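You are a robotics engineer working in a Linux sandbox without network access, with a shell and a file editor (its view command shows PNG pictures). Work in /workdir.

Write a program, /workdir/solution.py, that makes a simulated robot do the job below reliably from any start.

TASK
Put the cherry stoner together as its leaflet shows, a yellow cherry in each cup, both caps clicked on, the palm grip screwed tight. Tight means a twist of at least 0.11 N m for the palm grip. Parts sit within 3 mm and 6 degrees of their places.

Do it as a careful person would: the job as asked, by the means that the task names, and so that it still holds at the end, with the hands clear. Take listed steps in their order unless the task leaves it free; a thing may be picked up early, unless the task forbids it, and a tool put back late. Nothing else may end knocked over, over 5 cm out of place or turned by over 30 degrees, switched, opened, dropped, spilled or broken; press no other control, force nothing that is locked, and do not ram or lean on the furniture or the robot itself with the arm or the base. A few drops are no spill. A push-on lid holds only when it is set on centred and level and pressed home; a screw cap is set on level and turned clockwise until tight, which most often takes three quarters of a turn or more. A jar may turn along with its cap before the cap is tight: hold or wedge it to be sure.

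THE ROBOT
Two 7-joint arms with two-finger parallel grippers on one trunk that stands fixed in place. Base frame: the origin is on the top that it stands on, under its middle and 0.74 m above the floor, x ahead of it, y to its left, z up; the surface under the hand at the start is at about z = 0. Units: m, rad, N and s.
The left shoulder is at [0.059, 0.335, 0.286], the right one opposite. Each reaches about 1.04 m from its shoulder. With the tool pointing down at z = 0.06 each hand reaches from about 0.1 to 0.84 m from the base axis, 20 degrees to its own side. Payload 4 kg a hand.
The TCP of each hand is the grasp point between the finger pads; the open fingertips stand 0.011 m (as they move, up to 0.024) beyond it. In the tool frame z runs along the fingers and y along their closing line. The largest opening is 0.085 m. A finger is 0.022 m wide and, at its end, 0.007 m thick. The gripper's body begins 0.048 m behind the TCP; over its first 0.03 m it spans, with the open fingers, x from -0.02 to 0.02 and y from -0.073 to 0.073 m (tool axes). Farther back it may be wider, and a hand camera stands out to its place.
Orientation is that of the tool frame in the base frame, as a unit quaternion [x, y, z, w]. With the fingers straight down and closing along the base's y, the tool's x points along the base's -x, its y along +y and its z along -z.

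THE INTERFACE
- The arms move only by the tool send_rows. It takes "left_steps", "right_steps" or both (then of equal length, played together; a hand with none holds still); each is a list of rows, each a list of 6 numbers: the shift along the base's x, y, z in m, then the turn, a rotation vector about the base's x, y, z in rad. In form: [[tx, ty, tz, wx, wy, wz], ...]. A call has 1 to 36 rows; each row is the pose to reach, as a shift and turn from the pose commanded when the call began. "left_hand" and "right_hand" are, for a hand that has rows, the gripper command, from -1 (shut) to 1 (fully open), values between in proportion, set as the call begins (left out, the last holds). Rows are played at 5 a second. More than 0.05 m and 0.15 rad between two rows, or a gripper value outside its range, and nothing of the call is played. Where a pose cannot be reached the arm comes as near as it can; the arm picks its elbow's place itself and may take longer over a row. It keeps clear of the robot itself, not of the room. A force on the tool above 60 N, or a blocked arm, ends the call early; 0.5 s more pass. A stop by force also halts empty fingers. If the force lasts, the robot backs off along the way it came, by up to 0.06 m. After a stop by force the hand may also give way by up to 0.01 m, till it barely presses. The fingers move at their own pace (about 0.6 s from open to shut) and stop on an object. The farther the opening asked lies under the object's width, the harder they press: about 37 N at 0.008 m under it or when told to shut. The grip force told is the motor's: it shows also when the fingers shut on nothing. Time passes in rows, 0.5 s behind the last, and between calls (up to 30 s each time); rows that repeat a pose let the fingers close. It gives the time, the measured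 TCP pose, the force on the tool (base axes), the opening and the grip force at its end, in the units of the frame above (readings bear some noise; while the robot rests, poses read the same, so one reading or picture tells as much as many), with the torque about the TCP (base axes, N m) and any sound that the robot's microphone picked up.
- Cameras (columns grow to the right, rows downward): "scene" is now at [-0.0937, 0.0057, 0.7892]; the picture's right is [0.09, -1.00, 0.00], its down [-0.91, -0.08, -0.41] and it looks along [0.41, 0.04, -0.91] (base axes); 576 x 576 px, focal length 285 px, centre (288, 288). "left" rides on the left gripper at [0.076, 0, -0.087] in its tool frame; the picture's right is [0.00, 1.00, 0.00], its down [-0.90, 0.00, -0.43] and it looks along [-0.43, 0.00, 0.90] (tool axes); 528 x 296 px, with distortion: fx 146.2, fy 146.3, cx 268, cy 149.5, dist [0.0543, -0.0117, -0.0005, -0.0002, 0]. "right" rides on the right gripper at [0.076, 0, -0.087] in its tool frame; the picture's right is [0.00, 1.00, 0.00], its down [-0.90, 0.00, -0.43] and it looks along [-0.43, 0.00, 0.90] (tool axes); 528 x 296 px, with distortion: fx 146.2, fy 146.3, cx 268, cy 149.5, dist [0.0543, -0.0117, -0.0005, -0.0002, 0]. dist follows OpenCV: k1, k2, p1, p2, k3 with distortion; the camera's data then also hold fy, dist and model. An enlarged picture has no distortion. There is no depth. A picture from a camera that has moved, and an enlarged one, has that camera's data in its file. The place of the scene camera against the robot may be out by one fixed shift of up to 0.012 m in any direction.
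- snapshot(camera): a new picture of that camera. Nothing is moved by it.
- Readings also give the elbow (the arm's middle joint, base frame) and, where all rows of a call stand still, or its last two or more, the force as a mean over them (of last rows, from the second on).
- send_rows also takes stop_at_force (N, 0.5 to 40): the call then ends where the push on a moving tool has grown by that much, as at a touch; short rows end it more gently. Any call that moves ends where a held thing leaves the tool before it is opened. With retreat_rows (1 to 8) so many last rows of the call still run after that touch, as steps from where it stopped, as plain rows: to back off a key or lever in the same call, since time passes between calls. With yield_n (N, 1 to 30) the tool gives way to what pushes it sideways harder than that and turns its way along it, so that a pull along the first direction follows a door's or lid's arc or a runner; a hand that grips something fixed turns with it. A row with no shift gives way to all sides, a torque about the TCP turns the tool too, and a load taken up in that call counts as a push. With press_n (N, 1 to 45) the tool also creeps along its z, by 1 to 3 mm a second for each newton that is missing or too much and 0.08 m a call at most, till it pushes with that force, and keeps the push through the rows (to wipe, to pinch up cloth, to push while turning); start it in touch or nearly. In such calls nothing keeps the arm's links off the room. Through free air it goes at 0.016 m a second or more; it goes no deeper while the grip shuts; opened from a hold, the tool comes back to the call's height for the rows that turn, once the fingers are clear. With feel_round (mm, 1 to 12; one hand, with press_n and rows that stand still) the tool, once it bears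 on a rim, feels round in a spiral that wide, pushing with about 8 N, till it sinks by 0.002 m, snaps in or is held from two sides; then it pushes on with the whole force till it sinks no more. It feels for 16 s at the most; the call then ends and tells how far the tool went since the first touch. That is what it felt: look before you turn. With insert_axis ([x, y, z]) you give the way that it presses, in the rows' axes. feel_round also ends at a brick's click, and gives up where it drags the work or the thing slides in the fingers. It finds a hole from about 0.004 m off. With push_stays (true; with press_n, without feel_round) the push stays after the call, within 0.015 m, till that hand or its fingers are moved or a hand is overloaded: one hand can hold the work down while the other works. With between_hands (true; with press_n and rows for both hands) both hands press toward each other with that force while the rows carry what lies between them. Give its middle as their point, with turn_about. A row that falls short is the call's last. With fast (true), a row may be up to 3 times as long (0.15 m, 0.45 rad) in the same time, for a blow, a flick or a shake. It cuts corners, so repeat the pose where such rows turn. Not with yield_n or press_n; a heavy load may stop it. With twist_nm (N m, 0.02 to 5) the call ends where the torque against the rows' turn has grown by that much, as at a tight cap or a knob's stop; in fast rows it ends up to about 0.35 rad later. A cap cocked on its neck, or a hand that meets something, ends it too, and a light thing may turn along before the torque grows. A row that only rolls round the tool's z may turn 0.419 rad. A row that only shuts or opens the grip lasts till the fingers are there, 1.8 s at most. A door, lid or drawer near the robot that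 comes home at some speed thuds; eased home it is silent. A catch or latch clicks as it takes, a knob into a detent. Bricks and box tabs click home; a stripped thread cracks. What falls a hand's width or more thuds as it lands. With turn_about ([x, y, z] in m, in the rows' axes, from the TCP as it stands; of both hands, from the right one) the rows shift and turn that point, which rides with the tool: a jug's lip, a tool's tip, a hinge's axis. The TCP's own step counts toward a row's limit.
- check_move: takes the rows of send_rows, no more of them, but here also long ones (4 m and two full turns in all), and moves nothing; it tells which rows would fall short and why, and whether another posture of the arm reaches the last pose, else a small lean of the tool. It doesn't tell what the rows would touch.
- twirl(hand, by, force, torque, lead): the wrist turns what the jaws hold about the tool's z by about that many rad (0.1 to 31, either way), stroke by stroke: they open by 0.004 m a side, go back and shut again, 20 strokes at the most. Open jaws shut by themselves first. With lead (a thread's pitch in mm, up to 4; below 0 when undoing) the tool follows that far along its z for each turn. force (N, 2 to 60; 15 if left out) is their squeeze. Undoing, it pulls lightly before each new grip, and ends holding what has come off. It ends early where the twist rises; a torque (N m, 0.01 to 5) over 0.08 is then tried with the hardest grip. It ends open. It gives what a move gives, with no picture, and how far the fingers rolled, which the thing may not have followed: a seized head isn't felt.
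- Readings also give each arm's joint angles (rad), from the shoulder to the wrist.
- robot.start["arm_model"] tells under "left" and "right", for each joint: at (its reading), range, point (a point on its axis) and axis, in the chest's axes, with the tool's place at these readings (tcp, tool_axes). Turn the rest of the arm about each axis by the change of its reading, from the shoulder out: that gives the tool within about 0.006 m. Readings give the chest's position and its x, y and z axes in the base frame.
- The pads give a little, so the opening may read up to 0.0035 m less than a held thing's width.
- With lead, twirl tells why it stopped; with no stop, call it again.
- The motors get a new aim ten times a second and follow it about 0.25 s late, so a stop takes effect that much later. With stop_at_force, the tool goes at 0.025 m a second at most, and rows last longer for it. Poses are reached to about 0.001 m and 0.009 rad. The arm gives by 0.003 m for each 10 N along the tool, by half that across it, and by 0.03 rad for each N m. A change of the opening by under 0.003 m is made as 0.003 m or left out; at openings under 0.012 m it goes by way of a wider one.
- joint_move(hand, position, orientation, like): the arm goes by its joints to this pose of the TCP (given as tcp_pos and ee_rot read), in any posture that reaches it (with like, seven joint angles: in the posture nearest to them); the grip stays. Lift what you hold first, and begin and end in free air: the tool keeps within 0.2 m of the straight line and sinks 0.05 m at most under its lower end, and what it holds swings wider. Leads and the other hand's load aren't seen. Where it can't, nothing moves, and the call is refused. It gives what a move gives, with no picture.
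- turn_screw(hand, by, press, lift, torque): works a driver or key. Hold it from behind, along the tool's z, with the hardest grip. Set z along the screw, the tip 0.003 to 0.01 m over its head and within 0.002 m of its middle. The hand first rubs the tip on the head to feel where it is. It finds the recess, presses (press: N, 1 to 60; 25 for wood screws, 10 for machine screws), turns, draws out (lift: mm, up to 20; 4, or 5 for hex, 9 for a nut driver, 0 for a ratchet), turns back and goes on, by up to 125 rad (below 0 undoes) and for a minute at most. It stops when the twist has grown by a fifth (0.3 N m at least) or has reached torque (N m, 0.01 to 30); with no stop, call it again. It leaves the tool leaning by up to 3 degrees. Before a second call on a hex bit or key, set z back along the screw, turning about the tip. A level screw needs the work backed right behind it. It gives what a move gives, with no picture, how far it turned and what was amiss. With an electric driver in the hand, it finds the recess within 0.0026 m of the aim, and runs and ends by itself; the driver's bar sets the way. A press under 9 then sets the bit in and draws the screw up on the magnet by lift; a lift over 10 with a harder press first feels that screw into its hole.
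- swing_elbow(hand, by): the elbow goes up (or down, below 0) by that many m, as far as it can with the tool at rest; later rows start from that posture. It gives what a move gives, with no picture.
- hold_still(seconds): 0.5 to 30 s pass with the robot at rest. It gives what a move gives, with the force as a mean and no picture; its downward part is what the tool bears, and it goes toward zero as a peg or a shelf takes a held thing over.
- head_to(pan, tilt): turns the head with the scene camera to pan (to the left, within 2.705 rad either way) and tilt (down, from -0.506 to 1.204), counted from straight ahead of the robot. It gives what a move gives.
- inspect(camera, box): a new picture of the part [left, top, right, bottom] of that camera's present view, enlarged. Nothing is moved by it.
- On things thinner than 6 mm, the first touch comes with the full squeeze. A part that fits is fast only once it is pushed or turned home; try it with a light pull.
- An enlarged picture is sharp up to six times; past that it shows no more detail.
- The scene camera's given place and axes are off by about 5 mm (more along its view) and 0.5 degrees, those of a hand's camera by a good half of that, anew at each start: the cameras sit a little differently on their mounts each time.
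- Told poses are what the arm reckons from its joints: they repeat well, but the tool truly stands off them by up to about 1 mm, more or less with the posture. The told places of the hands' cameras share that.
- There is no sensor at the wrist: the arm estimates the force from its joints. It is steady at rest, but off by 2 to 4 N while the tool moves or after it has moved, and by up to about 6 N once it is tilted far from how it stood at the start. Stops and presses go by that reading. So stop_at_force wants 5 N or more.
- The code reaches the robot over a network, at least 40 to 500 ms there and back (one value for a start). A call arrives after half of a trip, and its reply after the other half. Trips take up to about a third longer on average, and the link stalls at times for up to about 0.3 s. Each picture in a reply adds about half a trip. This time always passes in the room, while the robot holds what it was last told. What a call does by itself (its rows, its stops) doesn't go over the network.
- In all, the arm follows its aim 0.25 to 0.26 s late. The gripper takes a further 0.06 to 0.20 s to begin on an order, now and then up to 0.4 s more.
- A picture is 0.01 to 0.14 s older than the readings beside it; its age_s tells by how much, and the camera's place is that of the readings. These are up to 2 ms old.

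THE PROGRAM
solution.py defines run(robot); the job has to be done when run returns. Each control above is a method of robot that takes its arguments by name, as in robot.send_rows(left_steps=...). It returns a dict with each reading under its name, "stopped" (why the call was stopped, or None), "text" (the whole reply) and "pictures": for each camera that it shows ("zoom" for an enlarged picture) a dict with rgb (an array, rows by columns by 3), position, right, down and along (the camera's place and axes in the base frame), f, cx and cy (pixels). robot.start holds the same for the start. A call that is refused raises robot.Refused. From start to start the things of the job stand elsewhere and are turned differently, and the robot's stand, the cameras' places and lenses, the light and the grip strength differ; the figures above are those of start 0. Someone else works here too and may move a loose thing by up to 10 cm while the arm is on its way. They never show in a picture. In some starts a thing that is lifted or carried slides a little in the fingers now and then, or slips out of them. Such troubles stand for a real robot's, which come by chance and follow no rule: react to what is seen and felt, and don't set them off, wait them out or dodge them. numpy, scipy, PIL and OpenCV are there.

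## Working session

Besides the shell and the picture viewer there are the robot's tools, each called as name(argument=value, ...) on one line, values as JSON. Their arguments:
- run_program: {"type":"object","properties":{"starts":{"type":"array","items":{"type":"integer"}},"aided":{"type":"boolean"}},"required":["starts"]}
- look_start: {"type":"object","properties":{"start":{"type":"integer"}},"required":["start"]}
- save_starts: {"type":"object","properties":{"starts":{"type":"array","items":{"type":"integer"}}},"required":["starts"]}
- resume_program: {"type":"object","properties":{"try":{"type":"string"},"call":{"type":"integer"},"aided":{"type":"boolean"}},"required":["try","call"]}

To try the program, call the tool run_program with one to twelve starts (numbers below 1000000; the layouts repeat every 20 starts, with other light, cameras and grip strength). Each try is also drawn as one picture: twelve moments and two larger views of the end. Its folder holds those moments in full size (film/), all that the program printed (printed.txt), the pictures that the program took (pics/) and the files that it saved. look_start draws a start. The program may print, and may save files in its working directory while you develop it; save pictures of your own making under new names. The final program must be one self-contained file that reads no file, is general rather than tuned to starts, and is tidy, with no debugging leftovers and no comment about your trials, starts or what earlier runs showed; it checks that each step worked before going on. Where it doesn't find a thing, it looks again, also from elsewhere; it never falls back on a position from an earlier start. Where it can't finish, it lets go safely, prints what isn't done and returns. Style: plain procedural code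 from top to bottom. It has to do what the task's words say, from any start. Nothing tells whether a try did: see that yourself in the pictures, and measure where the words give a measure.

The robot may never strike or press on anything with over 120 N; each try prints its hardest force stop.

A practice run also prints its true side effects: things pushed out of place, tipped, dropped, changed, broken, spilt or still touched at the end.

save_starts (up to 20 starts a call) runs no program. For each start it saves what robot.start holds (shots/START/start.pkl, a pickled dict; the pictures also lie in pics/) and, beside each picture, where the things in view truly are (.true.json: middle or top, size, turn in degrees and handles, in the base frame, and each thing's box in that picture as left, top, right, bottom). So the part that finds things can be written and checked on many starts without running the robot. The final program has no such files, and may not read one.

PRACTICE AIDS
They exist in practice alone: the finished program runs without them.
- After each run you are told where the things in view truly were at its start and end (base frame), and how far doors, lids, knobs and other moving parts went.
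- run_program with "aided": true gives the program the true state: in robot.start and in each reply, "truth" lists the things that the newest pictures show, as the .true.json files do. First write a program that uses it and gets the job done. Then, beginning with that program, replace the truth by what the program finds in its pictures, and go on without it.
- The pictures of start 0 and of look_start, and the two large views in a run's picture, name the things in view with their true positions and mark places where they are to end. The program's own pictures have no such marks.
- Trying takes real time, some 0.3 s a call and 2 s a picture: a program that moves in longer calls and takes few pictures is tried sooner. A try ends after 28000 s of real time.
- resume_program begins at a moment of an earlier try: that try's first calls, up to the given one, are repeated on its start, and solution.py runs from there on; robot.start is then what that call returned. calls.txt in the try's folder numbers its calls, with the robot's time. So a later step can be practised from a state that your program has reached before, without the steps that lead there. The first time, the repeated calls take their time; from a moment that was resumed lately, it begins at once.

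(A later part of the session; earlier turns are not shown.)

```bash
cd /workdir && cat src/25_shapes.py src/27_parts.py src/30_pictures.py
```

```text
# ---------------------------------------------------------------- shapes

def block(x, y, z):
    """The corners of a box, from its spans in mm."""
    return np.array(list(itertools.product(x, y, z))) / 1000


def ring(radius, z, x=0.0, count=24):
    angles = np.arange(count) * 2 * np.pi / count
    return np.column_stack([x + radius * np.cos(angles), radius * np.sin(angles), np.full(count, z)]) / 1000


def rod(radius, z, x=0.0):
    return np.vstack([ring(radius, height, x) for height in z])


def ball(radius):
    return np.vstack([ring(radius * np.sin(angle), radius * (1 - np.cos(angle)))
                      for angle in np.linspace(0, np.pi, 13)])


def limb(first, second, radius):
    """A rod between two points of the base frame."""
    along = unit(second - first)
    across = unit(np.cross(along, [0.9, 0.3, 0.1]))
    circle = ring(1000 * radius, 0, count=12) @ [across, np.cross(along, across), along]
    return np.vstack([first + circle, second + circle])


def skin(pieces, spacing):
    """Points spread over the surfaces of convex pieces."""
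    points = []
    for piece in pieces:
        for corners in piece[ConvexHull(piece).simplices]:
            count = int(np.linalg.norm(corners - np.roll(corners, 1, 0), axis=1).max() / spacing) + 1
            i, j = np.tril_indices(count + 1)
            points.append(np.column_stack([count - i, i - j, j]) / count @ corners)
    points = np.vstack(points)
    return points[np.unique((points / (0.7 * spacing)).round(), axis=0, return_index=True)[1]]


def gripper_blocks(gap):
    """The gripper and the wrist, in the tool frame."""
    half, tip = 500 * gap, 1000 * tip_depth(gap)
    fingers = [block((-wide, wide), (side * half, side * (half + thick)), (back, tip - front))
               for wide, thick, front, back in ((11, 7, 0, tip - 38), (11, 13.5, 6.5, tip - 40),
                                                (14, 22, 35, tip - 46), (18, 35, 43, -50))
               for side in (-1, 1)]
    return fingers + [block((-20, 20), (-75, 75), (-103, -48)), block((-47, 47), (-47, 47), (-350, -103)),
                      block((-56, -30), (-16, 16), (-125, -84)), block((55, 100), (-22, 22), (-125, -84)),
                      block((0, 88), (-46, 46), (-220, -125))]


TRUNK = [rod(50, (0, 95)), block((-35, 75), (-26, 26), (93, 119)), block((-45, 22), (-24, 24), (119, 500))]
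TRUNK += [rod(50, (0, 340)) + [SHOULDER[0], side * SHOULDER[1], 0] for side in (-1, 1)]


def arm_pieces(hand):
    """An arm as it stands now, without its gripper."""
    elbow = np.array(S.reading[hand + "_elbow"])
    wrist = apply(tool(hand), [0, 0, -WRIST_TO_TCP])
    return [limb(SHOULDER * [1, SIDE[hand], 1], elbow, 0.075), limb(elbow, wrist, 0.06)]


# ---------------------------------------------------------------- the things on the table

PARTS = {"tray": 1, "plate": 1, "bar": 1, "palm grip": 1, "cap": 2, "cherry": 6, "spring": 2}
LONG = ("tray", "plate", "bar")
FASTENED = ("cap", "palm grip")
POSTS = (-116, 116)
CUPS = (-80, -48, -16, 16, 48, 80)
PUNCHES = [rod(2.5, (0, 30), x) for x in CUPS]
GRIP_HEAD = np.vstack([ring(11, 15), rod(20, (20, 28.5)), ring(16, 31), ring(8, 34)])
CAP_FACES = [rod(8.4, (0.5, 19))]

# Each kind of thing as convex pieces.
SOLIDS = {
    "base": [block((-135, 135), (-45, 45), (0, 17))]
    + [rod(radius, span, x) for x in POSTS for radius, span in ((9.5, (17, 44)), (4, (44, 136)))]
    + [block((end * 55, end * 101), (-28, 28), (17, 23)) for end in (-1, 1)],
    "tray": [block((-97, 97), (-24, 24), (0, 24))],
    "plate": [block((-130, 130), (-19, 19), (0, 10))],
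    "cherry": [ball(12)],
    "spring": [rod(7, (0, 56))],
    "bar": [block((-130, 130), (-12, 12), (30, 42)), rod(3, (42, 54))] + PUNCHES,
    "cap": [rod(9, (0, 20))],
    "palm grip": [GRIP_HEAD, rod(11, (0, 15))],
    "cherry holder": [block((-75, 75), (-50, 50), (0, 13))],
    "spring holder": [block((-50, 50), (-25, 25), (0, 12))] + [rod(4, (12, 32), x) for x in (-20, 20)],
    "bar holder": [block((-110, 110), (-22, 22), (0, 4))]
    + [block((end * 94, end * 108), (-22, 22), (4, 46)) for end in (-1, 1)],
    "hidden bar holder": [block((-150, 150), (-22, 22), (0, 4))]
    + [block((end * 55, end * 150), (-22, 22), (4, 46)) for end in (-1, 1)],
    "leaflet": [np.vstack([block((-210, 210), (4, -188), (0,)), block((-210, 210), (-92,), (265,))])],
}
SKINS = {kind: skin(pieces, 0.014 if kind == "leaflet" else 0.005) for kind, pieces in SOLIDS.items()}


def sight(kind, look, least, faces, holes=(), rest=np.eye(4), turns=0, floors=(0.0,), pinch=None):
    """How a kind of thing shows in one of its resting poses, and how it is taken from there.

    The outlines of its faces and holes are matched against the look of its material, and count from the
    least merit on. It is sought through so many half turns, on floors of the given heights. The pinch
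    gives, in mm, the width, the height at which it is held, how far the tips reach below that, and the
    places along it where it may be held, best first.
    """
    return SimpleNamespace(kind=kind, look=look, least=least, faces=faces, holes=list(holes), rest=rest,
                           turns=turns, floors=floors, pinch=pinch, upright=rest[2, 2] > 0.9)


RAISED = (0.0, 0.011)
ALONG = (0, 8, -8, 16, -16, 26, -26)
SIGHTS = [
    sight("base", "grey", 1.25, [block((-135, 135), (-45, 45), (14.5,))], turns=1),
    sight("leaflet", "white", 0.8, [block((-210, 210), (-4, 4), (0,))], turns=1),
    sight("cherry holder", "beech", 0.85, [block((-75, 75), (-50, 50), (13,))], turns=1),
    sight("spring holder", "beech", 0.85, [block((-50, 50), (-25, 25), (12,))], turns=1),
    sight("bar holder", "beech", 0.65, [block((-108, 108), (-22, 22), (4,))], turns=1),
    sight("tray", "red", 0.9, SOLIDS["tray"], turns=1, floors=(0.0, 0.017), pinch=(48, 14, 8, ALONG)),
    sight("plate", "white", 1.1, [block((-130, 130), (-19, 19), (10,))],
          [ring(7.7, 10, x) for x in CUPS] + [ring(4.5, 10, x) for x in POSTS], turns=1, pinch=(38, 6, 4, ALONG)),
    sight("bar", "grey", 1.0, [block((-130, 130), (-12, 12), (42,))], [ring(4.7, 42, x) for x in POSTS],
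          turns=1, floors=(0.01,), pinch=(24, 36, 8, ALONG)),
    sight("bar", "grey", 0.8, [block((-130, 130), (12,), (30, 42))] + PUNCHES,
          rest=shift(0, 0.036, 0.012) @ turn(x=np.pi / 2), turns=2, floors=(0.0, 0.01), pinch=(12, 12, 7, (32, -32))),
    sight("palm grip", "black", 1.1, SOLIDS["palm grip"], floors=RAISED, pinch=(40, 23, 7, (0,))),
    sight("palm grip", "black", 1.1, SOLIDS["palm grip"], rest=shift(-0.019, 0, 0.01) @ turn(y=1.1), turns=2,
          floors=RAISED, pinch=(40, 21, 8, (2,))),
    sight("palm grip", "black", 1.1, SOLIDS["palm grip"], rest=shift(z=0.034) @ turn(y=np.pi), floors=RAISED,
          pinch=(40, 11, 7, (0,))),
    sight("cap", "red", 1.05, CAP_FACES, floors=RAISED, pinch=(18, 13, 7, (0, 5, -5))),
    sight("cap", "red", 1.05, CAP_FACES, rest=shift(-0.01, 0, 0.009) @ turn(y=np.pi / 2), turns=2, floors=RAISED,
          pinch=(18, 9, 6, (4.5,))),
    sight("cap", "red", 1.05, CAP_FACES, rest=shift(z=0.02) @ turn(y=np.pi), floors=RAISED, pinch=(18, 13, 6, (3, -3))),
    sight("cherry", "fruit", 0.8, SOLIDS["cherry"], floors=RAISED, pinch=(24, 12, 6, (0, 5, -5))),
    sight("spring", "wire", 0.9, SOLIDS["spring"], floors=RAISED, pinch=(14, 45, 12, (0, 5, -5))),
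    sight("spring", "wire", 0.95, SOLIDS["spring"], rest=shift(-0.028, 0, 0.007) @ turn(y=np.pi / 2), turns=1,
          floors=RAISED, pinch=(14, 7, 5, (15,))),
]
UPRIGHT = {seen.kind: seen for seen in SIGHTS if seen.upright}
LYING = {seen.kind: seen for seen in SIGHTS if abs(seen.rest[2, 2]) < 0.9}


def step(kind, x, z, entry, rest=0, force=8):
    """A part's seat on the base (mm), and how it gets there.

    The entry is how far above the seat it first meets what guides it. It is brought down to the rest
    height above the seat, or until it pushes with the force.
    """
    return SimpleNamespace(kind=kind, seat=shift(x / 1000, 0, z / 1000), entry=entry / 1000, rest=rest / 1000,
                           force=force)


STEPS = ([step("tray", 0, 17, 6), step("plate", 0, 44, 92)] + [step("cherry", x, 51, 12, 1, 6) for x in CUPS]
         + [step("spring", x, 54, 82) for x in POSTS] + [step("bar", 0, 80, 26)]
         + [step("cap", x, 123, 13, -10, 20) for x in POSTS] + [step("palm grip", 0, 122, 12, 3, 6)])


# ---------------------------------------------------------------- pictures

PIXELS_A_METRE = 2000


def camera_frame(data):
    pose = shift(*data["position"])
    pose[:3, :3] = Rotation.from_matrix(np.column_stack([data["right"], data["down"], data["along"]])).as_matrix()
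    return pose


def camera_pose(picture):
    return picture.told @ S.mount[picture.camera]


def project(picture, points):
    local = apply(inverse(camera_pose(picture)), points)
    return local[..., :2] / np.maximum(local[..., 2:], 0.005) * picture.f + picture.centre


def paint(picture, pieces, grow=0):
    """Marks the pixels that these convex pieces cover."""
    mask = np.zeros(picture.rgb.shape[:2], np.uint8)
    for piece in pieces:
        if apply(inverse(camera_pose(picture)), piece)[:, 2].min() > 0.005:
            cv2.fillConvexPoly(mask, cv2.convexHull(project(picture, piece).round().astype(np.int32)), 1)
    return cv2.dilate(mask, np.ones((2 * grow + 1, 2 * grow + 1), np.uint8)) > 0


def develop(picture, robot_pieces):
    """Adds where the robot is not in the way, and brightness and tints as against the wooden top."""
    picture.clear = ~paint(picture, robot_pieces, 4)
    red, green, blue = cv2.split(np.log(cv2.GaussianBlur(picture.rgb.astype(np.float32), (0, 0), 0.8) + 12))
    tints = np.dstack([green, red - green, green - blue])
    wood = picture.clear & (np.abs(tints - [4.9, 0.27, 0.6]) < [0.8, 0.17, 0.3]).all(-1)
    if wood.mean() > 0.05:
        S.wood[picture.camera] = np.median(tints[wood][::7], axis=0)
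    picture.wood = S.wood[picture.camera]
    picture.tints = (tints - picture.wood).astype(np.float32)
    picture.look = None
    return picture


def enlarge(camera, box, depth=np.inf):
    """An enlarged picture; what lies of the robot beyond the depth is mere background."""
    data = command("inspect", camera=camera, box=[int(edge) for edge in box])["pictures"]["zoom"]
    picture = SimpleNamespace(camera=camera, rgb=np.asarray(data["rgb"]), told=camera_frame(data), f=data["f"],
                              centre=np.array([data["cx"], data["cy"]]) - 0.5)
    pieces = list(TRUNK)
    for hand in HANDS:
        pieces += arm_pieces(hand) + [apply(tool(hand), piece) for piece in gripper_blocks(opening(hand))]
    view = inverse(picture.told)
    return develop(picture, [piece for piece in pieces if apply(view, piece)[:, 2].min() < depth])


def photograph(camera, points):
    """A list with one enlarged picture that takes in these points, or none if they are out of view."""
    lens = S.lens[camera]
    told = camera_frame(lens) if camera == "scene" else tool(camera) @ CAMERA_IN_TOOL
    local = apply(inverse(told @ S.mount[camera]), points)
    rays = np.clip(local[:, :2] / np.maximum(local[:, 2:], 0.01), -1.6, 1.6)
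    square = (rays**2).sum(1, keepdims=True)
    k1, k2 = lens.get("dist", (0, 0))[:2]
    pixels = rays * (1 + k1 * square + k2 * square**2) * lens["f"] + [lens["cx"], lens["cy"]]
    size = np.array(np.shape(lens["rgb"])[1::-1])
    low, high = np.clip(pixels.min(0), 0, size), np.clip(pixels.max(0) + 1, 0, size)
    if (high - low).min() < 8:
        return []
    span = size * min(1, max(*(high - low) / size, lens["f"] / (PIXELS_A_METRE * max(local[:, 2].mean(), 0.1))))
    low = np.clip((low + high - span) / 2, 0, size - span)
    return [enlarge(camera, [*low, *low + span], local[:, 2].max())]


def without(pictures, things):
    """The pictures with these things blanked out."""
    pieces = [apply(thing.pose, piece) for thing in things for piece in SOLIDS[thing.kind]]
    pictures = [copy.copy(picture) for picture in pictures]
    for picture in pictures:
        picture.clear = picture.clear & ~paint(picture, pieces, 3)
    return pictures


def grid(low, high, step):
    """A patch of the table: rows run along x, columns along y."""
    low = np.asarray(low[:2], float)
    return SimpleNamespace(low=low, step=step, shape=tuple(((high[:2] - low) / step).astype(int) + 1))


def from_above(picture, image, area, height):
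    """What an image holds where the points of a level patch appear in it; 0 outside of it."""
    view = inverse(camera_pose(picture))[:3] @ np.array(
        [[0, area.step, area.low[0]], [area.step, 0, area.low[1]], [0, 0, height], [0, 0, 1]])
    lens = np.array([[picture.f, 0, picture.centre[0]], [0, picture.f, picture.centre[1]], [0, 0, 1]])
    return cv2.warpPerspective(image.astype(np.float32), lens @ view, area.shape[::-1],
                               flags=cv2.INTER_LINEAR | cv2.WARP_INVERSE_MAP)


def ramp(values, zero, one):
    return np.clip((values - zero) / (one - zero), 0, 1)


# ---------------------------------------------------------------- calibration on the wood grain

def grain_map(pictures, area):
    """The table's grain as seen from one place, and where it is bare wood."""
    grain, bare = np.zeros(area.shape, np.float32), np.zeros(area.shape, bool)
    for picture in pictures:
        wood = picture.clear & (np.abs(picture.tints) < [0.8, 0.1, 0.2]).all(-1)
        light = from_above(picture, picture.tints @ [2, 0, -1], area, 0)
        detail = cv2.GaussianBlur(light, (0, 0), 0.9) - cv2.GaussianBlur(light, (0, 0), 2.6)
        good = (from_above(picture, wood, area, 0) > 0.99) & (np.abs(detail) < 0.09)
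        good = cv2.erode(good.astype(np.uint8), np.ones((9, 9), np.uint8)) > 0
        grain[good] = detail[good]
        bare |= good
    return grain, cv2.blur(bare.astype(np.float32), (36, 36)) > 0.93


def match_grain(first, second, area, reach):
    """Pairs of table points that show the same grain in two maps, with a weight matrix for each."""
    half = 18
    both = first[1] & second[1]
    edge = half + reach
    pairs = []
    for i, j in itertools.product(*(range(edge, size - edge, 28) for size in area.shape)):
        if not both[i, j]:
            continue
        score = cv2.matchTemplate(second[0][i - edge:i + edge, j - edge:j + edge],
                                  first[0][i - half:i + half, j - half:j + half], cv2.TM_CCOEFF_NORMED)
        k, m = np.unravel_index(score.argmax(), score.shape)
        if score[k, m] < 0.55 or not (0 < k < 2 * reach and 0 < m < 2 * reach):
            continue
        top = score[k - 1:k + 2, m - 1:m + 2].astype(float)
        skew = (top[0, 2] + top[2, 0] - top[0, 0] - top[2, 2]) / 4
        sharpness = np.array([[top[:, 1] @ [-1, 2, -1], skew], [skew, top[1] @ [-1, 2, -1]]])
        if np.linalg.eigvalsh(sharpness)[0] > 0.001:
            peak = np.linalg.solve(sharpness, [top[2, 1] - top[0, 1], top[1, 2] - top[1, 0]]) / 2
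            spots = np.array([[i, j], [i + k - reach, j + m - reach] + peak]) * area.step + area.low
            pairs.append((*spots, np.linalg.cholesky(np.linalg.inv(np.linalg.inv(sharpness) / 20 + np.eye(2)))))
    return [np.array(column) for column in zip(*pairs)]


def calibrate(views, area):
    """Corrects how the three cameras sit, so that all views agree on the grain."""
    cameras = list(S.mount)
    spread = np.array([[0.012] * 3 + [0.01] * 3 if camera == "scene" else [0.003] * 3 + [0.005] * 3
                       for camera in cameras]).ravel()

    def mounts(values):
        return {camera: shift(*six[:3]) @ turn(*six[3:]) for camera, six in zip(cameras, values.reshape(-1, 6))}

    def rays(view, spots):
        return apply(inverse(camera_pose(view[0])), np.column_stack([spots, np.zeros(len(spots))]))

    def landing(view, directions, mount):
        pose = view[0].told @ mount[view[0].camera]
        directions = directions @ pose[:3, :3].T
        return pose[:2, 3] - directions[:, :2] * pose[2, 3] / directions[:, 2:]

    def misfit(values, links):
        mount = mounts(values)
        gaps = [np.einsum("ni,nij->nj", landing(a, rays_a, mount) - landing(b, rays_b, mount), weights).ravel()
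                for a, rays_a, b, rays_b, weights in links]
        return np.concatenate([1000 * gap for gap in gaps] + [values / spread])

    values = np.zeros(len(spread))
    for reach in (30, 6, 3):
        maps = [grain_map(view, area) for view in views]
        links = []
        for (a, map_a), (b, map_b) in itertools.combinations(zip(views, maps), 2):
            pairs = match_grain(map_a, map_b, area, reach)
            if pairs:
                links.append((a, rays(a, pairs[0]), b, rays(b, pairs[1]), pairs[2]))
        result = least_squares(misfit, values, args=(links,), loss="soft_l1", f_scale=0.3, x_scale=0.001, max_nfev=30)
        values = result.x
        S.mount = mounts(values)
    return np.median(np.abs(result.fun)), len(result.fun) // 2
```

```bash
cd /workdir && cat src/40_finding.py
```

```text
# ---------------------------------------------------------------- finding things

def likeness(picture, look):
    """How much each pixel looks like a material, from 0 to 1."""
    if look != picture.look:
        light, red, yellow = cv2.split(picture.tints)
        colour = 1 + (red + 0.5 * yellow) / float(picture.wood[1] + 0.5 * picture.wood[2])
        grey = ramp(colour, 0.85, 0.3)
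        hue = red - 0.45 * yellow
        scarlet = ramp(hue, 0.3, 0.9)
        if look == "red":
            image = scarlet
        elif look == "grey":
            image = grey * ramp(light, -1.2, -0.7)
        elif look == "white":
            image = grey * ramp(light, -0.4, 0.25)
        elif look == "black":
            image = np.maximum(ramp(light, -0.45, -1.2) * (1 - scarlet), grey * ramp(light, 0.2, -0.6))
        elif look == "fruit":
            image = ramp(light + 2.9 * red + 0.8 * yellow, 0.15, 0.65) * (1 - scarlet)
        elif look == "wire":
            green = np.ascontiguousarray(picture.rgb[..., 1])
            fine = np.abs(np.log((green + 12.0) / (cv2.medianBlur(green, 9) + 12.0)))
            image = ramp(cv2.blur(np.minimum(fine, 0.3), (5, 5)), 0.04, 0.13) * ramp(cv2.blur(colour, (5, 5)), 1.1, 0.8)
            image = cv2.morphologyEx(image, cv2.MORPH_OPEN, np.ones((5, 5), np.uint8))
        elif look == "beech":
            image = ramp(cv2.blur(hue, (3, 3)), -0.02, 0.06) * ramp(hue, 0.2, 0.12) * (1 - grey)
        else:
            image = np.maximum(ramp(np.abs(hue), 0.15, 0.25), ramp(colour, 1.3, 1.5))
            image = np.maximum(image, ramp(light, -0.9, -1.2))
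        picture.look, picture.likeness = look, image.astype(np.float32)
    return picture.likeness


def agreed(pictures, look, area, height):
    """The likeness over a level patch, averaged over the pictures that see it."""
    total = sum(from_above(picture, likeness(picture, look) * picture.clear, area, height) for picture in pictures)
    return total / (0.2 + sum(from_above(picture, picture.clear, area, height) for picture in pictures))


def template(faces, step):
    """A filter that answers to these faces, seen from above, standing out from their surroundings."""
    half = int(np.linalg.norm(np.vstack(faces)[:, :2], axis=1).max() / step) + 6
    mask = np.zeros((2 * half + 1, 2 * half + 1), np.uint8)
    for face in faces:
        corners = (16 * (face[:, 1::-1] / step + half)).round().astype(np.int32)
        cv2.fillConvexPoly(mask, cv2.convexHull(corners), 1, shift=4)
    gaps = cv2.distanceTransform(1 - mask, cv2.DIST_L2, 3)
    margin = (gaps > 1.5) & (gaps < 4.5)
    return (mask / mask.sum() - 1.4 * margin / margin.sum()).astype(np.float32)


def propose(seen, pictures, area):
    """Likely poses of a thing within a patch of the table, each with its score."""
    levels = {}
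    for face in seen.faces:
        face = apply(seen.rest, face)
        for offset in (-0.02, 0, 0.02) if np.ptp(face[:, 2]) > 0.05 else (0,):
            levels.setdefault(round(face[:, 2].mean() + offset, 3), []).append(face)
    steps = int(seen.turns * max(8, np.abs(seen.faces[0]).max() / 0.0025))
    best, choice = np.zeros(area.shape, np.float32), np.zeros(area.shape + (2,))
    for floor in seen.floors:
        maps = {height: agreed(pictures, seen.look, area, floor + height) for height in levels}
        for yaw in np.linspace(0, seen.turns * np.pi, max(steps, 1), endpoint=False):
            score = np.mean([cv2.filter2D(maps[height], -1,
                                          template([apply(turn(z=yaw), face) for face in faces], area.step))
                             for height, faces in levels.items()], axis=0)
            choice[score > best] = floor, yaw
            best = np.maximum(best, score)
    return [(best[i, j], flat_pose(*area.low + area.step * np.array([i, j]), *choice[i, j]) @ seen.rest)
            for i, j in np.argwhere((best == ndimage.maximum_filter(best, 9)) & (best > 0.08))]


def rim(picture, piece, spacing):
    """Points along the outline that a convex piece shows in a picture, and the way outward at each."""
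    eye = camera_pose(picture)
    order = cv2.convexHull(project(picture, piece).astype(np.float32), returnPoints=False)[:, 0]
    corners = piece[np.r_[order, order[0]]]
    sides = np.diff(corners, axis=0)
    lengths = np.linalg.norm(np.cross(sides, unit(corners[1:] - eye[:3, 3])), axis=1) + 1e-9
    ends = np.cumsum(lengths)
    steps = np.arange(spacing / 2, ends[-1], spacing)
    side = np.searchsorted(ends, steps)
    points = corners[side + 1] - sides[side] * ((ends[side] - steps) / lengths[side])[:, None]
    normals = unit(np.cross(sides[side], points - eye[:3, 3]))
    return points, normals * np.sign((normals * (points - piece.mean(0))).sum(1, keepdims=True))


def sample(picture, image, points):
    pixels = np.clip(project(picture, points), -1e4, 1e4).astype(np.float32)
    return cv2.remap(image, pixels, None, cv2.INTER_LINEAR)


def marked(picture, mask, points):
    return sample(picture, mask.view(np.uint8), points[None])[0] > 0


def edges(picture, seen, pose, frame, spread, reach):
    """Looks across a thing's expected outline for the true one, as far as its pose leaves room for.

    Gives a row for each point of the outline: how it moves outward with shifts and turns about the
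    frame, how far out the edge lies, the edge's strength, and its distance from the camera.
    """
    eye = camera_pose(picture)
    rims = []
    for index, piece in enumerate(seen.faces + seen.holes):
        piece = apply(pose, piece)
        if apply(inverse(eye), piece)[:, 2].min() > 0.005:
            points, normals = rim(picture, piece, 0.002)
            rims.append(np.hstack([points, normals if index < len(seen.faces) else -normals]))
    rims = np.vstack(rims + [np.zeros((1, 6))])
    rims = rims[marked(picture, picture.clear, rims[:, :3])]
    if len(seen.faces) > 1 and len(rims):
        whole = paint(picture, [apply(pose, face) for face in seen.faces])
        rims = rims[~marked(picture, whole, rims[:, :3] + 0.002 * rims[:, 3:])]
    if len(rims) < 4:
        return np.zeros((0, 9))
    points, normals = rims[:, :3], rims[:, 3:]
    slopes = np.hstack([normals @ frame[:3, :3], np.cross(points - frame[:3, 3], normals) @ frame[:3, :3]])
    ranges = np.linalg.norm(points - eye[:3, 3], axis=1, keepdims=True)
    reach = np.minimum(reach, 0.0018 + 2 * np.linalg.norm(slopes * spread, axis=1, keepdims=True))
    offsets = np.linspace(-1, 1, 25) * reach
    stride = np.maximum(1.2 * ranges / picture.f, reach / 12)
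    inner, outer = (points[:, None] + normals[:, None] * (offsets + way * stride)[..., None] for way in (-1, 1))
    strength = np.linalg.norm(sample(picture, picture.tints, inner) - sample(picture, picture.tints, outer), axis=2)
    strength = 0.3 * np.tanh(strength / 0.3)
    image = likeness(picture, seen.look)
    strength += np.maximum(sample(picture, image, inner) - sample(picture, image, outer), -0.1)
    strength *= np.exp(-0.5 * (offsets / reach)**2) * (sample(picture, picture.clear.view(np.uint8), outer) > 0)
    top = strength.max(1, keepdims=True)
    peak = np.take_along_axis(offsets, strength.argmax(1)[:, None], 1)
    weights = np.maximum(strength - 0.6 * top, 1e-9) * (np.abs(offsets - peak) < reach / 3)
    return np.column_stack([slopes, (weights * offsets).sum(1) / weights.sum(1), np.maximum(top, 0), ranges])


def fit(seen, pose, pictures, frame, spread, reaches=(0.006, 0.004, 0.003, 0.002, 0.002)):
    """Shifts and turns a pose about a frame until the thing's outline lies on the edges in the pictures.

    The spread tells how far it may be off along and about each axis of the frame. Also tells how
    well the outline then matches, from 0 to 1.
    """
    prior = np.diag(np.r_[np.maximum(spread, 1e-6), 0.0005]**-2)
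    values = np.zeros(7)
    start = inverse(frame) @ pose
    for reach in reaches:
        found = [edges(picture, seen, pose, frame, spread, reach) for picture in pictures]
        rows = np.vstack(found + [np.zeros((0, 9))])
        slopes, (offsets, strengths, ranges) = np.column_stack([rows[:, :6], np.ones(len(rows))]), rows[:, 6:].T
        wanted = offsets + slopes[:, :6] @ values[:6]
        trust = ramp(strengths, 0.05, 0.4) / (5 * (0.0003 + 0.0007 * ranges)**2)
        for _ in range(4):
            weights = trust / (1 + ((wanted - slopes @ values) / (reach / 4))**2)
            values = np.linalg.solve(slopes.T * weights @ slopes + prior, slopes.T * weights @ wanted)
        pose = frame @ shift(*values[:3]) @ turn(*values[3:6]) @ start
    if not len(rows):
        return pose, 0.0
    hits = (np.abs(wanted - slopes @ values) < 0.001) * ramp(strengths, 0.15, 0.5)
    eyes = np.repeat([picture.told[:3, 3] for picture in pictures], [len(part) for part in found], axis=0)
    views = np.unique(eyes.round(2), axis=0, return_inverse=True)[1].ravel()
    shares = np.bincount(views, hits) / (np.bincount(views) + 8)
    return pose, (np.sort(shares)[-3:].mean() + hits.sum() / (len(hits) + 8)) / 2


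def boxes_round(pieces):
    """The middles and half sizes of the boxes round these pieces."""
    lows, highs = np.array([(piece.min(0), piece.max(0)) for piece in pieces]).transpose(1, 0, 2)
    return (lows + highs) / 2, (highs - lows) / 2


def least_gap(boxes, points):
    """How near the points come to the boxes; below 0 inside."""
    excess = np.abs(points.T[:, None] - boxes[0].T[..., None]) - boxes[1].T[..., None]
    deepest = excess.max(0).min()
    return deepest if deepest < 0 else np.sqrt((np.maximum(excess, 0)**2).sum(0).min())


def resting_as(seen, pose):
    """A thing on the table; its step is set once it is mounted, and it is fast once it needs no more work."""
    return SimpleNamespace(kind=seen.kind, seen=seen, pose=pose, step=None, fast=False)


def middle(thing):
    return apply(thing.pose, SOLIDS[thing.kind][0].mean(0))


def taken(points, things):
    """Whether any of these points lies within one of the things, or among the clutter."""
    return (any(least_gap(boxes_round(SOLIDS[thing.kind]), apply(inverse(thing.pose), points)) < 0
                for thing in things)
            or np.any(np.linalg.norm(S.clutter - points.mean(0)[:2], axis=1) < 0.012))


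def core(kind, pose):
    """Points well inside a thing."""
    piece = apply(pose, SOLIDS[kind][0])
    return np.vstack([piece.mean(0), 0.4 * piece.mean(0) + 0.6 * piece])


def floor_under(place, known):
    """The height of the flat top that lies under a point."""
    tops = [apply(thing.pose, SOLIDS[thing.kind][0])[:, 2].max() for thing in known
            if thing.kind in ("base", "plate", "cherry holder", "spring holder", "bar holder")
            and least_gap(boxes_round(SOLIDS[thing.kind][:1]), apply(inverse(thing.pose), [place]) * [1, 1, 0]) < 0.001]
    return max([top for top in tops if top < place[2]], default=0.0)


def pin_down(seen, pose, pictures, known):
    """A thing with its pose refined from a rough one, and with how well it matches the pictures."""
    thing = resting_as(seen, pose)
    pictures = [picture for picture in pictures
                if marked(picture, picture.clear, apply(pose, SKINS[seen.kind][::5])).any()]
    spin = (seen.turns > 0) * (0.3 if seen.kind in FASTENED else 0.1)
    tilt = 0.03 * (seen.kind in ("plate", "bar"))
    thing.pose, thing.match = fit(seen, pose, pictures, shift(*middle(thing)), [0.005] * 3 + [tilt, tilt, spin])
    upright = thing.pose @ inverse(seen.rest)
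    floor = floor_under(middle(thing), known)
    level = flat_pose(*upright[:2, 3], floor, yaw_of(upright)) @ seen.rest
    corners = SOLIDS[seen.kind][0]
    if not tilt or np.abs(apply(level, corners) - apply(thing.pose, corners)).max() < 0.004:
        sink = 0.002 * (seen.kind == "cherry" and floor > 0)
        thing.pose, thing.match = fit(seen, level, pictures, shift(*middle(thing)), [0.005, 0.005, sink, 0, 0, spin],
                                      (0.004, 0.002, 0.002))
    return thing


def bore_evidence(pose, pictures):
    """How well a cap's pose agrees with the dark bore showing at its open end, and not at the other."""
    evidence, weight = 0.0, 0.3
    for picture, (z, sign) in itertools.product(pictures, ((0, 1), (19, -1))):
        points = apply(pose, np.vstack([ring(1.5, z, count=8), ring(7, z, count=8)]))
        facing = sign * unit(points[0] - picture.told[:3, 3]) @ pose[:3, 2]
        if facing > 0.3 and marked(picture, picture.clear, points).all():
            redness = sample(picture, picture.tints, points[None])[0] @ [1, 1, 0]
            evidence += facing * sign * (ramp(redness[8:].mean() - redness[:8].mean(), 0.1, 0.5) - 0.5)
            weight += facing
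    return evidence / weight


def guesses(kind, count, pictures, area, known):
    """The likeliest ways in which a kind of thing rests, as score, sight and pose.

    A stubby part is sought as a blob, and then tried in all of its resting poses.
    """
    def likeliest(seen):
        proposals = sorted(propose(seen, pictures, area), key=lambda proposal: -proposal[0])
        return itertools.islice((pair for pair in proposals if not taken(core(kind, pair[1]), known)), count)

    sights = [seen for seen in SIGHTS if seen.kind == kind]
    if kind not in FASTENED:
        return [(score, seen, pose) for seen in sights for score, pose in likeliest(seen)]
    blob = sight(kind, sights[0].look, 0, [ball(sights[0].pinch[0] / 2 - 1)], floors=RAISED)
    return [(score, seen, pose @ turn(z=yaw) @ seen.rest) for score, pose in likeliest(blob)
            for seen in sights for yaw in np.arange(8 if seen.turns else 1) * np.pi / 4]


def search(kind, count, pictures, area, known):
    """Up to so many things of a kind that the pictures show within a patch, besides the known ones."""
    candidates = []
    for score, seen, pose in guesses(kind, count + 4, pictures, area, known):
        thing = pin_down(seen, pose, pictures, known)
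        if kind in FASTENED and thing.match > 0.5:
            thing = pin_down(seen, thing.pose, pictures, known)
        thing.merit = thing.match + score + (0.5 * bore_evidence(thing.pose, pictures) if kind == "cap" else 0)
        candidates.append(thing)
    found = []
    for thing in sorted(candidates, key=lambda thing: -thing.merit):
        if thing.merit > thing.seen.least and len(found) < count and not taken(core(kind, thing.pose), known + found):
            found.append(thing)
    return found


def find_clutter(pictures, area, known):
    """Spots where something else stands that is tall and not of wood."""
    pictures = without(pictures, known)
    solid = np.min([agreed(pictures, "gaudy", area, height) for height in (0.02, 0.045, 0.07)], axis=0)
    solid = ndimage.binary_dilation(ndimage.binary_erosion(solid > 0.7, iterations=4), iterations=9)
    return np.argwhere(solid[::5, ::5]) * 5 * area.step + area.low
```

```bash
cd /workdir && cat src/50_planning.py; cat dev/hooks.py; cat build.sh
```

```text
# ---------------------------------------------------------------- planning

HOVER = 0.07
ROOMY = 0.02
ROBOT_SKIN = skin(TRUNK + [rod(66, (0, 700)) + [*shoulder_place(hand), 0] for hand in HANDS], 0.014)
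NO_POINTS = np.zeros((0, 3))


def obstacles(but=None):
    """Points on everything that stands on the table, but for one thing."""
    points = [apply(thing.pose, SKINS[thing.kind]) for thing in S.things if thing is not but]
    points += [np.column_stack([S.clutter, np.full(len(S.clutter), height)]) for height in (0.02, 0.06, 0.1, 0.13)]
    return np.vstack(points + [ROBOT_SKIN])


def gripper_skin(pose, gap):
    return apply(pose, skin(gripper_blocks(gap), 0.008))


def clearance(pieces, poses, points, floor=-1.0, enough=ROOMY):
    """The least gap between the points and pieces that move through the poses, up to what is enough.

    The search ends as soon as the gap falls below the floor.
    """
    boxes = boxes_round(pieces)
    centre, half = boxes_round([np.vstack(pieces)])
    least = enough
    for pose in poses:
        local = (points - pose[:3, 3]) @ pose[:3, :3]
        for axis in (2, 0, 1):
            local = local[np.abs(local[:, axis] - centre[0, axis]) < half[0, axis] + least]
        if len(local):
            least = min(least, least_gap(boxes, local))
        if least < floor:
            break
    return least


def within(points, places, reach):
    """The points that lie over the patch of table round these places."""
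    low, high = np.min(places, axis=0)[:2] - reach, np.max(places, axis=0)[:2] + reach
    return points[((points[:, :2] > low) & (points[:, :2] < high)).all(1)]


def lowest(pieces, pose):
    return apply(pose, np.vstack(pieces))[:, 2].min()


def backed_off(pose, by):
    return pose @ shift(z=-by)


def raised(pose, by):
    return shift(z=by) @ pose


def awkwardness(hand, poses):
    """Strain on the joints, with a price on working close by the shoulder or far across."""
    poses = np.asarray(poses)
    wrists = poses[..., :2, 3] - WRIST_TO_TCP * poses[..., :2, 2]
    return (strain(hand, poses) + ramp(np.linalg.norm(wrists - shoulder_place(hand), axis=-1), 0.33, 0.15)
            + 0.6 * ramp(SIDE[hand] * wrists[..., 1], 0.1, -0.5))


def route(hand, start, goal, gap, points, load=None):
    """The stops of the lowest roomy way that goes straight up, across and straight down; None without one.

    The load is the kind of thing in the hand and its pose in the tool frame.
    """
    points = points[points[:, 2] > 0.07 - ROOMY]
    bodies = [(gripper_blocks(gap), np.eye(4))] + ([(SOLIDS[load[0]], load[1])] if load else [])
    best, best_gap = None, 0.0005
    for detour, height in itertools.product((0, 1, 2), np.arange(0.1, 0.37, 0.015)):
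        stops = [raised(pose, max(0, height - pose[2, 3])) for pose in (start, goal)]
        if detour:
            via = stops[detour - 1].copy()
            via[:3, 3] = (stops[0][:3, 3] + stops[1][:3, 3]) / 2 + [0.04, 0, 0]
            stops.insert(1, via)
        poses = trace(hand, stops)
        poses = [pose for pair in zip(stops[:1] + poses, poses) for pose in glide(hand, *pair, fine=3)] + stops[:1]
        if (min(lowest(pieces, pose @ hold) for pieces, hold in bodies for pose in poses) < 0.07
                or any(np.isinf(strain(hand, stop)) for stop in stops if stop[2, 3] < height + 0.001)):
            continue
        least = min(clearance(pieces, [pose @ hold for pose in poses], points, best_gap) for pieces, hold in bodies)
        if least > best_gap:
            best, best_gap = stops, least + 0.001
        if best_gap > ROOMY:
            break
    return best


def ways_to_hold(seen):
    """Grasps of a resting thing, cheapest first, each with the tool's pose in the frame that it rests in."""
    width, height, beyond = np.array(seen.pinch[:3]) / 1000
    leans = (0, 12, -12, 24, -24, 35, -35, 45, -45) + (() if seen.upright or seen.kind in LONG else (55, 65))
    openings = ((0, 0.018, 0), (0.4, 0.009, 0), (1.2, 0.009, 0.0028), (1.2, 0.009, -0.0028))
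    ways = []
    for along, lean, flip in itertools.product(seen.pinch[3], leans, (0,) if seen.upright else (0, np.pi)):
        pose = tool_pose([along / 1000, 0, height], flip, np.radians(lean)) @ shift(z=beyond - tip_depth(width))
        pose = raised(pose, max(0, 0.002 - lowest(gripper_blocks(width), pose)))
        hold = inverse(pose) @ seen.rest
        if seen.kind == "cherry":
            hold = shift(*apply(hold, [0, 0, height])) @ turn(y=np.pi) @ shift(z=-height)
        cost = abs(lean) / 40 + abs(abs(along) - abs(seen.pinch[3][0])) / (30 if seen.turns else 6)
        ways += [SimpleNamespace(cost=cost + price, pose=pose @ shift(y=aside), hold=hold, width=width,
                                 gap=width + spare, lean=lean, style=(along, lean, flip))
                 for price, spare, aside in openings]
    return sorted(ways, key=lambda way: way.cost)


def spins(seen):
    """The turns about the vertical that leave a resting thing as it is."""
    return np.array([turn(z=yaw) for yaw in np.linspace(0, 2 * np.pi, (24, 2, 1)[seen.turns], endpoint=False)])


def cheapest_pose(hand, poses, prices, gap, points, limit):
    """Of tool poses for taking or leaving a thing, the best one and its cost, if that is below the limit.

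    What lies under the fingertips only has to be missed; for all else, a narrow gap has its price.
    """
    costs = prices + awkwardness(hand, np.array([poses, backed_off(poses, HOVER)])).max(0)
    costs += 2 * ramp(poses[:, 2, 2], -0.7, -0.4)
    pieces, best = gripper_blocks(gap), None
    costs[(poses[:, 2, 2] > -0.4) | ((poses[:, 2, :3] @ np.vstack(pieces).T).min(1) + poses[:, 2, 3] < 0.001)] = np.inf
    for pose in S.shunned[hand]:
        costs += 1.5 * (np.abs(poses - pose) < [0.4, 0.4, 0.4, 0.02]).all((1, 2))
    for index in np.argsort(costs):
        if costs[index] >= limit:
            break
        pose = poses[index]
        near = within(points, [pose[:3, 3], apply(pose, [0, 0, -0.4])], 0.13)
        under = near[:, 2] < lowest(pieces, pose) - 0.001
        least = clearance(pieces, [backed_off(pose, by) for by in (0, 0.02, 0.045, HOVER)], near[~under], 0.0, 0.009)
        cost = costs[index] + ((0.009 - least) / 0.0045)**2
        if least > 0 and cost < limit:
            best, limit = pose, cost
    return best, limit


def best_plan(things, targets, prices=0.0, hands=HANDS, straight=False, beside=NO_POINTS):
    """The cheapest way to take one of these things and leave it at one of the target poses, or None.

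    A straight grasp does not lean; the points beside are in the way only while the thing is taken.
    """
    best, limit = None, 8.0
    for thing, hand in sorted(itertools.product(things, hands),
                              key=lambda pair: awkwardness(pair[1], tool_pose(middle(pair[0]), SIDE[pair[1]] * 2.0))):
        points = obstacles(but=thing)
        around = np.vstack([points, beside])
        resting = thing.pose @ inverse(thing.seen.rest) @ spins(thing.seen)
        placings = {}
        for way in ways_to_hold(thing.seen):
            cost = way.cost + 0.1 * (hand != S.busy_hand)
            if cost >= limit or straight and way.lean:
                continue
            pick, cost = cheapest_pose(hand, resting @ way.pose, cost, way.gap, around, limit)
            if pick is None:
                continue
            if way.style not in placings:
                places = np.array(targets) @ inverse(way.hold)
                placings[way.style] = cheapest_pose(hand, places, prices + 0.15 * (1 - places[:, 0, 0]),
                                                    way.width + 0.009, points, limit)
            place, price = placings[way.style]
            if place is not None and cost + price < limit:
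                limit = cost + price - 0.05
                best = SimpleNamespace(thing=thing, hand=hand, way=way, cost=cost + price, place=place,
                                       grasp=inverse(thing.pose) @ pick, offer=None)
        if limit < 0.7:
            break
    return best


def plan_handover(bar, targets):
    """A plan for one hand to take over a lying bar upright, with the other hand's plan to offer it."""
    plans = []
    for giver in HANDS:
        slant = turn(z=np.pi * (giver == "right")) @ turn(x=np.pi / 4) @ shift(z=-0.036)
        meetings = np.array([shift(*place) @ slant
                             for place in itertools.product((0.3, 0.34, 0.38), (-0.04, 0, 0.04), (0.24, 0.28, 0.32))])
        prices = np.min([awkwardness(OTHER[giver], backed_off(meetings @ tool_pose([0, 0, 0.05], yaw), HOVER))
                         for yaw in (0, np.pi)], axis=0)
        offer = best_plan([bar], meetings, prices, [giver], straight=True)
        if offer:
            offered = resting_as(UPRIGHT["bar"], offer.place @ offer.way.hold)
            plan = best_plan([offered], targets, 0.0, [OTHER[giver]], True, gripper_skin(offer.place, offer.way.gap))
            if plan:
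                plan.thing, plan.offer, plan.cost = bar, offer, plan.cost + offer.cost
                plans.append(plan)
    return min(plans, key=lambda plan: plan.cost, default=None)


def plan_mounting(parts, step):
    """The best plan to bring one of these parts to a step's seat, or None."""
    targets = S.base.pose @ step.seat @ spins(UPRIGHT[step.kind])
    if step.kind == "bar" and not parts[0].seen.upright:
        return plan_handover(parts[0], targets)
    return best_plan(parts, targets, straight=step.kind == "palm grip")


def free_spots(thing, seen):
    """Level frames with room around them in which a thing can rest as in the sight, each with a price, best first."""
    if seen is UPRIGHT["bar"]:
        return [(0.0, raised(holder.pose, 0.01)) for holder in S.things if "bar holder" in holder.kind]
    area = grid([0.12, S.base.pose[1, 3] - 0.38], np.array([0.62, S.base.pose[1, 3] + 0.38]), 0.004)
    cells = ((obstacles(but=thing)[:, :2] - area.low) / area.step).round().astype(int)
    free = np.ones(area.shape, bool)
    free[tuple(cells[((cells >= 0) & (cells < area.shape)).all(1)].T)] = False
    room = ndimage.distance_transform_edt(np.pad(free, 1))[1:-1, 1:-1] * area.step
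    outline = apply(seen.rest, SKINS[thing.kind])[::7]
    cells = np.repeat(np.argwhere(room[::4, ::4] > 0.02) * 4, 12 * seen.turns if thing.kind in LONG else 1, axis=0)
    spots = []
    for index, cell in enumerate(cells):
        place, spin = area.low + area.step * cell, turn(z=index * 7 * np.pi / 12)
        spare = ndimage.map_coordinates(room, (apply(spin, outline)[:, :2] / area.step + cell).T, order=0).min()
        if spare > 0.012:
            nearest = min(np.linalg.norm(place - shoulder_place(hand)) for hand in HANDS)
            price = (2 * ramp(spare, 0.045, 0.012) + np.linalg.norm(place - thing.pose[:2, 3])
                     + 20 * max(0, 0.3 - nearest) + 5 * max(0, 0.22 - place[0]))
            spots.append((price, shift(*place) @ spin))
    return sorted(spots, key=lambda spot: spot[0])[:400]


def with_spins(seen, spots, rest):
    """The poses and prices of a thing that rests on these spots, in all the turns that make no difference to it."""
    poses = np.vstack([frame @ spins(seen) @ rest for _, frame in spots])
    return poses, np.repeat([price for price, _ in spots], len(spins(seen)))


def overturned(part):
    """Whether a part has to be stood up on the table before it can be mounted."""
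    return part.kind in FASTENED and not part.seen.upright


def righted(seen):
    """The sight that comes next on the way to standing upright."""
    return UPRIGHT[seen.kind] if seen.rest[2, 2] > -0.5 else LYING[seen.kind]


def release_pose(first, second):
    """The pose in which a part is let go to change from one sight to another; onto its side it topples a little."""
    if second is first or second.upright:
        return second.rest
    height = second.pinch[1] / 1000
    return shift(z=height + 0.001) @ turn(y=0.13) @ shift(z=-height) @ second.rest


def leads_on(seen, frame, step):
    """A plan to mount or to right the part for a step, were it resting on a spot as in the sight; or None."""
    part = resting_as(seen, frame @ seen.rest)
    if overturned(part):
        return best_plan([part], frame @ spins(UPRIGHT[part.kind]) @ release_pose(seen, righted(seen)))
    return plan_mounting([part], step)


def plan_moving(thing, seen, step):
    """The best plan to leave a thing on a free spot, resting as in the sight; None without one."""
    spots = free_spots(thing, seen)
    if thing.kind == step.kind:
        onward = ((price, frame, leads_on(seen, frame, step)) for price, frame in spots[::5])
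        spots = list(itertools.islice(((price + plan.cost / 2, frame) for price, frame, plan in onward if plan), 30))
    return spots and best_plan([thing], *with_spins(seen, spots[:60], release_pose(thing.seen, seen)))


# ================================================================ dev hooks
import builtins, pickle, time, traceback, functools, os
np.set_printoptions(precision=4, suppress=True, linewidth=200)
LOG = open('log.txt', 'w')
D = SimpleNamespace(n=0, pics=0, last=None, aided=False)
def log(*a):
    builtins.print('[%d %.0f]' % (D.n, S.reading.get('clock', 0)), *a, file=LOG, flush=True)
def mm(p): return np.round(np.asarray(p) * 1000, 1).tolist()
def six(M): return mm(M[:3, 3]) + np.round(np.degrees(Rotation.from_matrix(M[:3, :3]).as_rotvec()), 1).tolist()
def swivel(hand):
    m = np.array([1, SIDE[hand], 1]); T = tool(hand)
    span = (T[:3, 3] - WRIST_TO_TCP * T[:3, 2]) * m - SHOULDER; a = unit(span); o = unit(np.cross(UP, a))
    e = np.array(S.reading[hand + '_elbow']) * m - SHOULDER
    return np.arctan2(e @ o, e @ np.cross(a, o))
def print(*a):
    log('PRINT', *a); builtins.print(*a)
NAMES = {'stone tray': 'tray', 'cup plate': 'plate', 'yellow cherry': 'cherry', 'return spring': 'spring', 'punch bar': 'bar', 'post cap': 'cap', 'palm grip': 'palm grip', 'stoner base': 'base'}
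def truth(kind, pose, cams=('scene',)):
    if not (D.aided and TRUTH_SHOTS): return ''
    c = apply(pose, boxes_round([np.vstack(SOLIDS[kind])])[0][0])
    for cam in cams:
        L = [t for t in _command('snapshot', camera=cam).get('truth', []) if NAMES.get(t['name']) == kind]; D.n += 1
        if L:
            t = min(L, key=lambda t: np.linalg.norm(c - t['centre']))
            if np.linalg.norm(c - t['centre']) < 0.05:
                return 'TRUE-belief %s tilt %s dyaw %.1f' % (mm(np.array(t['centre']) - c), t['tilt'], (t['yaw'] - np.degrees(yaw_of(pose)) + 90) % 180 - 90)
    return 'no truth'
_command = command
def command(name, **k):
    r = _command(name, **k); D.n += 1
    if name == 'inspect': D.pics += 1
    elif name == 'send_rows':
        for h in HANDS:
            if h + '_steps' in k:
                extra = {q: v for q, v in k.items() if not q.endswith('_steps') and not q.startswith(OTHER[h])}
                odd = {q: v for q, v in r.items() if not q.startswith(('left_', 'right_', 'chest', 'head', 'left joints', 'right joints')) and q not in ('text', 'truth', 'pictures', 'clock') and v}
                odd = {q[:40]: (v[:12] + '..' + v[v.find(':'):][:32] if q == 'stopped' else str(v)[:80]) for q, v in odd.items()}
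                log('   rows', h, len(k[h + '_steps']), ' '.join('%s=%s' % (q.replace('stop_at_force', 'stop').replace(h + '_', ''), round(v, 2) if isinstance(v, float) else v) for q, v in extra.items()), '->', mm(tool(h)[:3, 3]), 'gap %.1f' % (1000 * opening(h)), 'F', np.round(r[h + '_contact_force'], 1).tolist(), ('sw %.2f' % swivel(h)) if not -0.1 < swivel(h) < 0.7 else '', odd or '')
    elif name != 'snapshot':
        log('   ', name, {q: v for q, v in k.items() if not q.endswith('_steps')}, {q: v for q, v in r.items() if not q.startswith(('left_', 'right_', 'chest', 'head', 'left joints', 'right joints')) and q not in ('text', 'truth', 'pictures', 'clock') and v})
    return r
_fit = fit
def fit(seen, pose, pictures, *a, **k):
    out = _fit(seen, pose, pictures, *a, **k); D.last = (seen.kind, pose, out[0], out[1], len(pictures), pictures, seen); return out
def fit_text():
    kind, a, b, match, n, pictures, seen = D.last; c = SOLIDS[kind][0].mean(0)
    if KEEP:
        pickle.dump(dict(kind=kind, seen=[k for k, x in enumerate(SIGHTS) if x is seen][0], before=a, after=b, match=match, mount=S.mount, tools={h: tool(h) for h in HANDS},
                         pictures=[dict(camera=p.camera, rgb=cv2.imencode('.png', p.rgb)[1], told=p.told, f=p.f, centre=p.centre, clear=np.packbits(p.clear), wood=p.wood) for p in pictures]), open('fit%04d.pkl' % D.n, 'wb'))
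    return '%s match %.2f moved %s turned %s (%d pics to #%d)' % (kind, match, mm(apply(b, c) - apply(a, c)), np.round(np.degrees(rotation_between(a, b)), 1).tolist(), n, D.pics)
def wrap(name, before=None, after=None):
    inner = globals().get(name)
    if inner is None: return
    def outer(*a, **k):
        if before: before(*a, **k)
        t = time.process_time()
        try:
            out = inner(*a, **k)
        except Setback as e:
            if after and D.last and name in FITTERS: log(' ', name, 'FAILED', fit_text())
            raise
        D.dt = time.process_time() - t
        if after: after(out, *a, **k)
        return out
    globals()[name] = outer
FITTERS = ('confirm', 'look_at_load', 'in_place', 'grip')
def clear_last(*a, **k): D.last = None
wrap('confirm', clear_last, lambda out, thing, *a, **k: log('  confirm', fit_text()))
wrap('in_place', clear_last, lambda out, thing, *a, **k: log('  in_place', out, fit_text()))
wrap('look_at_load', clear_last, lambda out, hand, *a, **k: log('  load', 'SLID' if out else '', fit_text() if D.last else 'cherry match', truth(S.load[hand].thing.kind, S.load[hand].thing.pose, (hand, 'scene'))))
wrap('grip', clear_last, lambda out, plan: D.last and log('  grip', fit_text()))
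wrap('calibrate', None, lambda out, *a: log('calibrate', out, '%.1fs' % D.dt))
wrap('take_stock', None, lambda out, *a: log('stock missing', [k for k in PARTS if shortfall(k)], 'mounted', sum(bool(t.step) for t in S.things), '%.1fs' % D.dt, 'clutter', len(S.clutter), [(t.kind, [int(v) for v in mm(t.pose[:3, 3])], round(float(getattr(t, 'merit', 0)), 2)) for t in S.things if not t.step]))
wrap('take', lambda p: log(' plan', p.thing.kind, p.hand, 'cost %.2f' % p.cost, p.way.style, 'gap', mm(p.way.gap), 'from', mm(p.thing.pose[:3, 3]), 'to', mm(p.place[:3, 3])))
wrap('take_over', lambda p: log(' HANDOVER', p.hand, 'cost %.2f' % p.cost, p.way.style))
wrap('examine', lambda t: log(' EXAMINE', t.kind, six(t.pose)), lambda o, t: log('   examined', six(t.pose), truth(t.kind, t.pose, HANDS + ('scene',))))
wrap('fasten', lambda t: (save_state(), log('FASTEN', t.kind)))
wrap('feel', lambda h, g: log('  feel to', mm(g[:3, 3])))
if 0: wrap('best_plan', None, lambda p, things, *a, **k: log(' plan', things[0].kind, '%.1fs' % D.dt, p and (p.hand, 'cost %.2f' % p.cost, p.way.style, 'gap', mm(p.way.gap), 'from', mm(p.thing.pose[:3, 3]), 'to', mm(p.target[:3, 3]))))
def save_state(*a):
    st = {k: v for k, v in vars(S).items() if k not in ('robot', 'reading', 'lens')}
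    st['lens'] = {c: {q: (np.zeros(np.shape(v), np.uint8) if q == 'rgb' else v) for q, v in L.items()} for c, L in S.lens.items()}
    st['lens'] = {c: dict(L, rgb=np.broadcast_to(0, L['rgb'].shape).shape) for c, L in st['lens'].items()}
    pickle.dump((st, STEPS, SIGHTS), open('state%04d.pkl' % D.n, 'wb'))
wrap('work_on', lambda step: (save_state(), log('WORK', step.kind, mm(step.seat[:3, 3]))))
class Stop(BaseException): pass
def _stop(*a, **k):
    D.setbacks = getattr(D, 'setbacks', 0) + 1
    if D.setbacks >= STOP: raise Stop()
wrap('free_hands', _stop)
_run = run
def run(robot):
    D.aided = 'truth' in robot.start
    global begin, survey
    if RESUME:
        st, steps, sights = pickle.load(open(RESUME, 'rb')); D.n = int(RESUME[-8:-4])
        for L in st['lens'].values(): L['rgb'] = np.zeros(L['rgb'], np.uint8)
        ident = lambda L, x: [k for k, y in enumerate(L) if y is x][0]
        for t in st['things']:
            if t.step: t.step = STEPS[ident(steps, t.step)]
            if hasattr(t, 'seen'): t.seen = [x for x in SIGHTS if x.kind == t.kind and np.abs(x.rest - t.seen.rest).max() < 0.01][0]
        real_survey = survey
        def begin(robot):
            S.sounds = ''; vars(S).update(st); S.robot, S.reading = robot, robot.start
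        def survey(*a, **k):
            global survey
            survey = real_survey
            return []
    try:
        (globals().get('experiment') or _run)(robot)
    except Stop: log('STOP')
    except Exception:
        log(traceback.format_exc()); builtins.print('CRASH', traceback.format_exc()[-600:])
    if D.aided or 1:
        try: log('FINAL', [(NAMES[t['name']], t['centre'], t['tilt']) for t in _command('snapshot', camera='scene').get('truth', []) if t['name'] in NAMES])
        except Exception: pass
    log('END cpu %.0f' % time.process_time(), 'pics', D.pics)
#!/bin/sh
# usage: build.sh final | build.sh dev [TRUTH=0/1] [KEEP=0/1] [RESUME=path] [EXTRA=file]
cd /workdir
cat src/*.py > solution.py
if [ "$1" != final ]; then
  shift; TRUTH=0; KEEP=1; RESUME=; EXTRA=; STOP=1
  for a in "$@"; do eval "$a"; done
  printf '\nTRUTH_SHOTS = %s; KEEP = %s; RESUME = "%s"; STOP = %s\n' $TRUTH $KEEP "$RESUME" $STOP >> solution.py
  cat dev/hooks.py >> solution.py
  [ -n "$EXTRA" ] && cat $EXTRA >> solution.py
fi
python3 -m py_compile solution.py && wc -l solution.py
```

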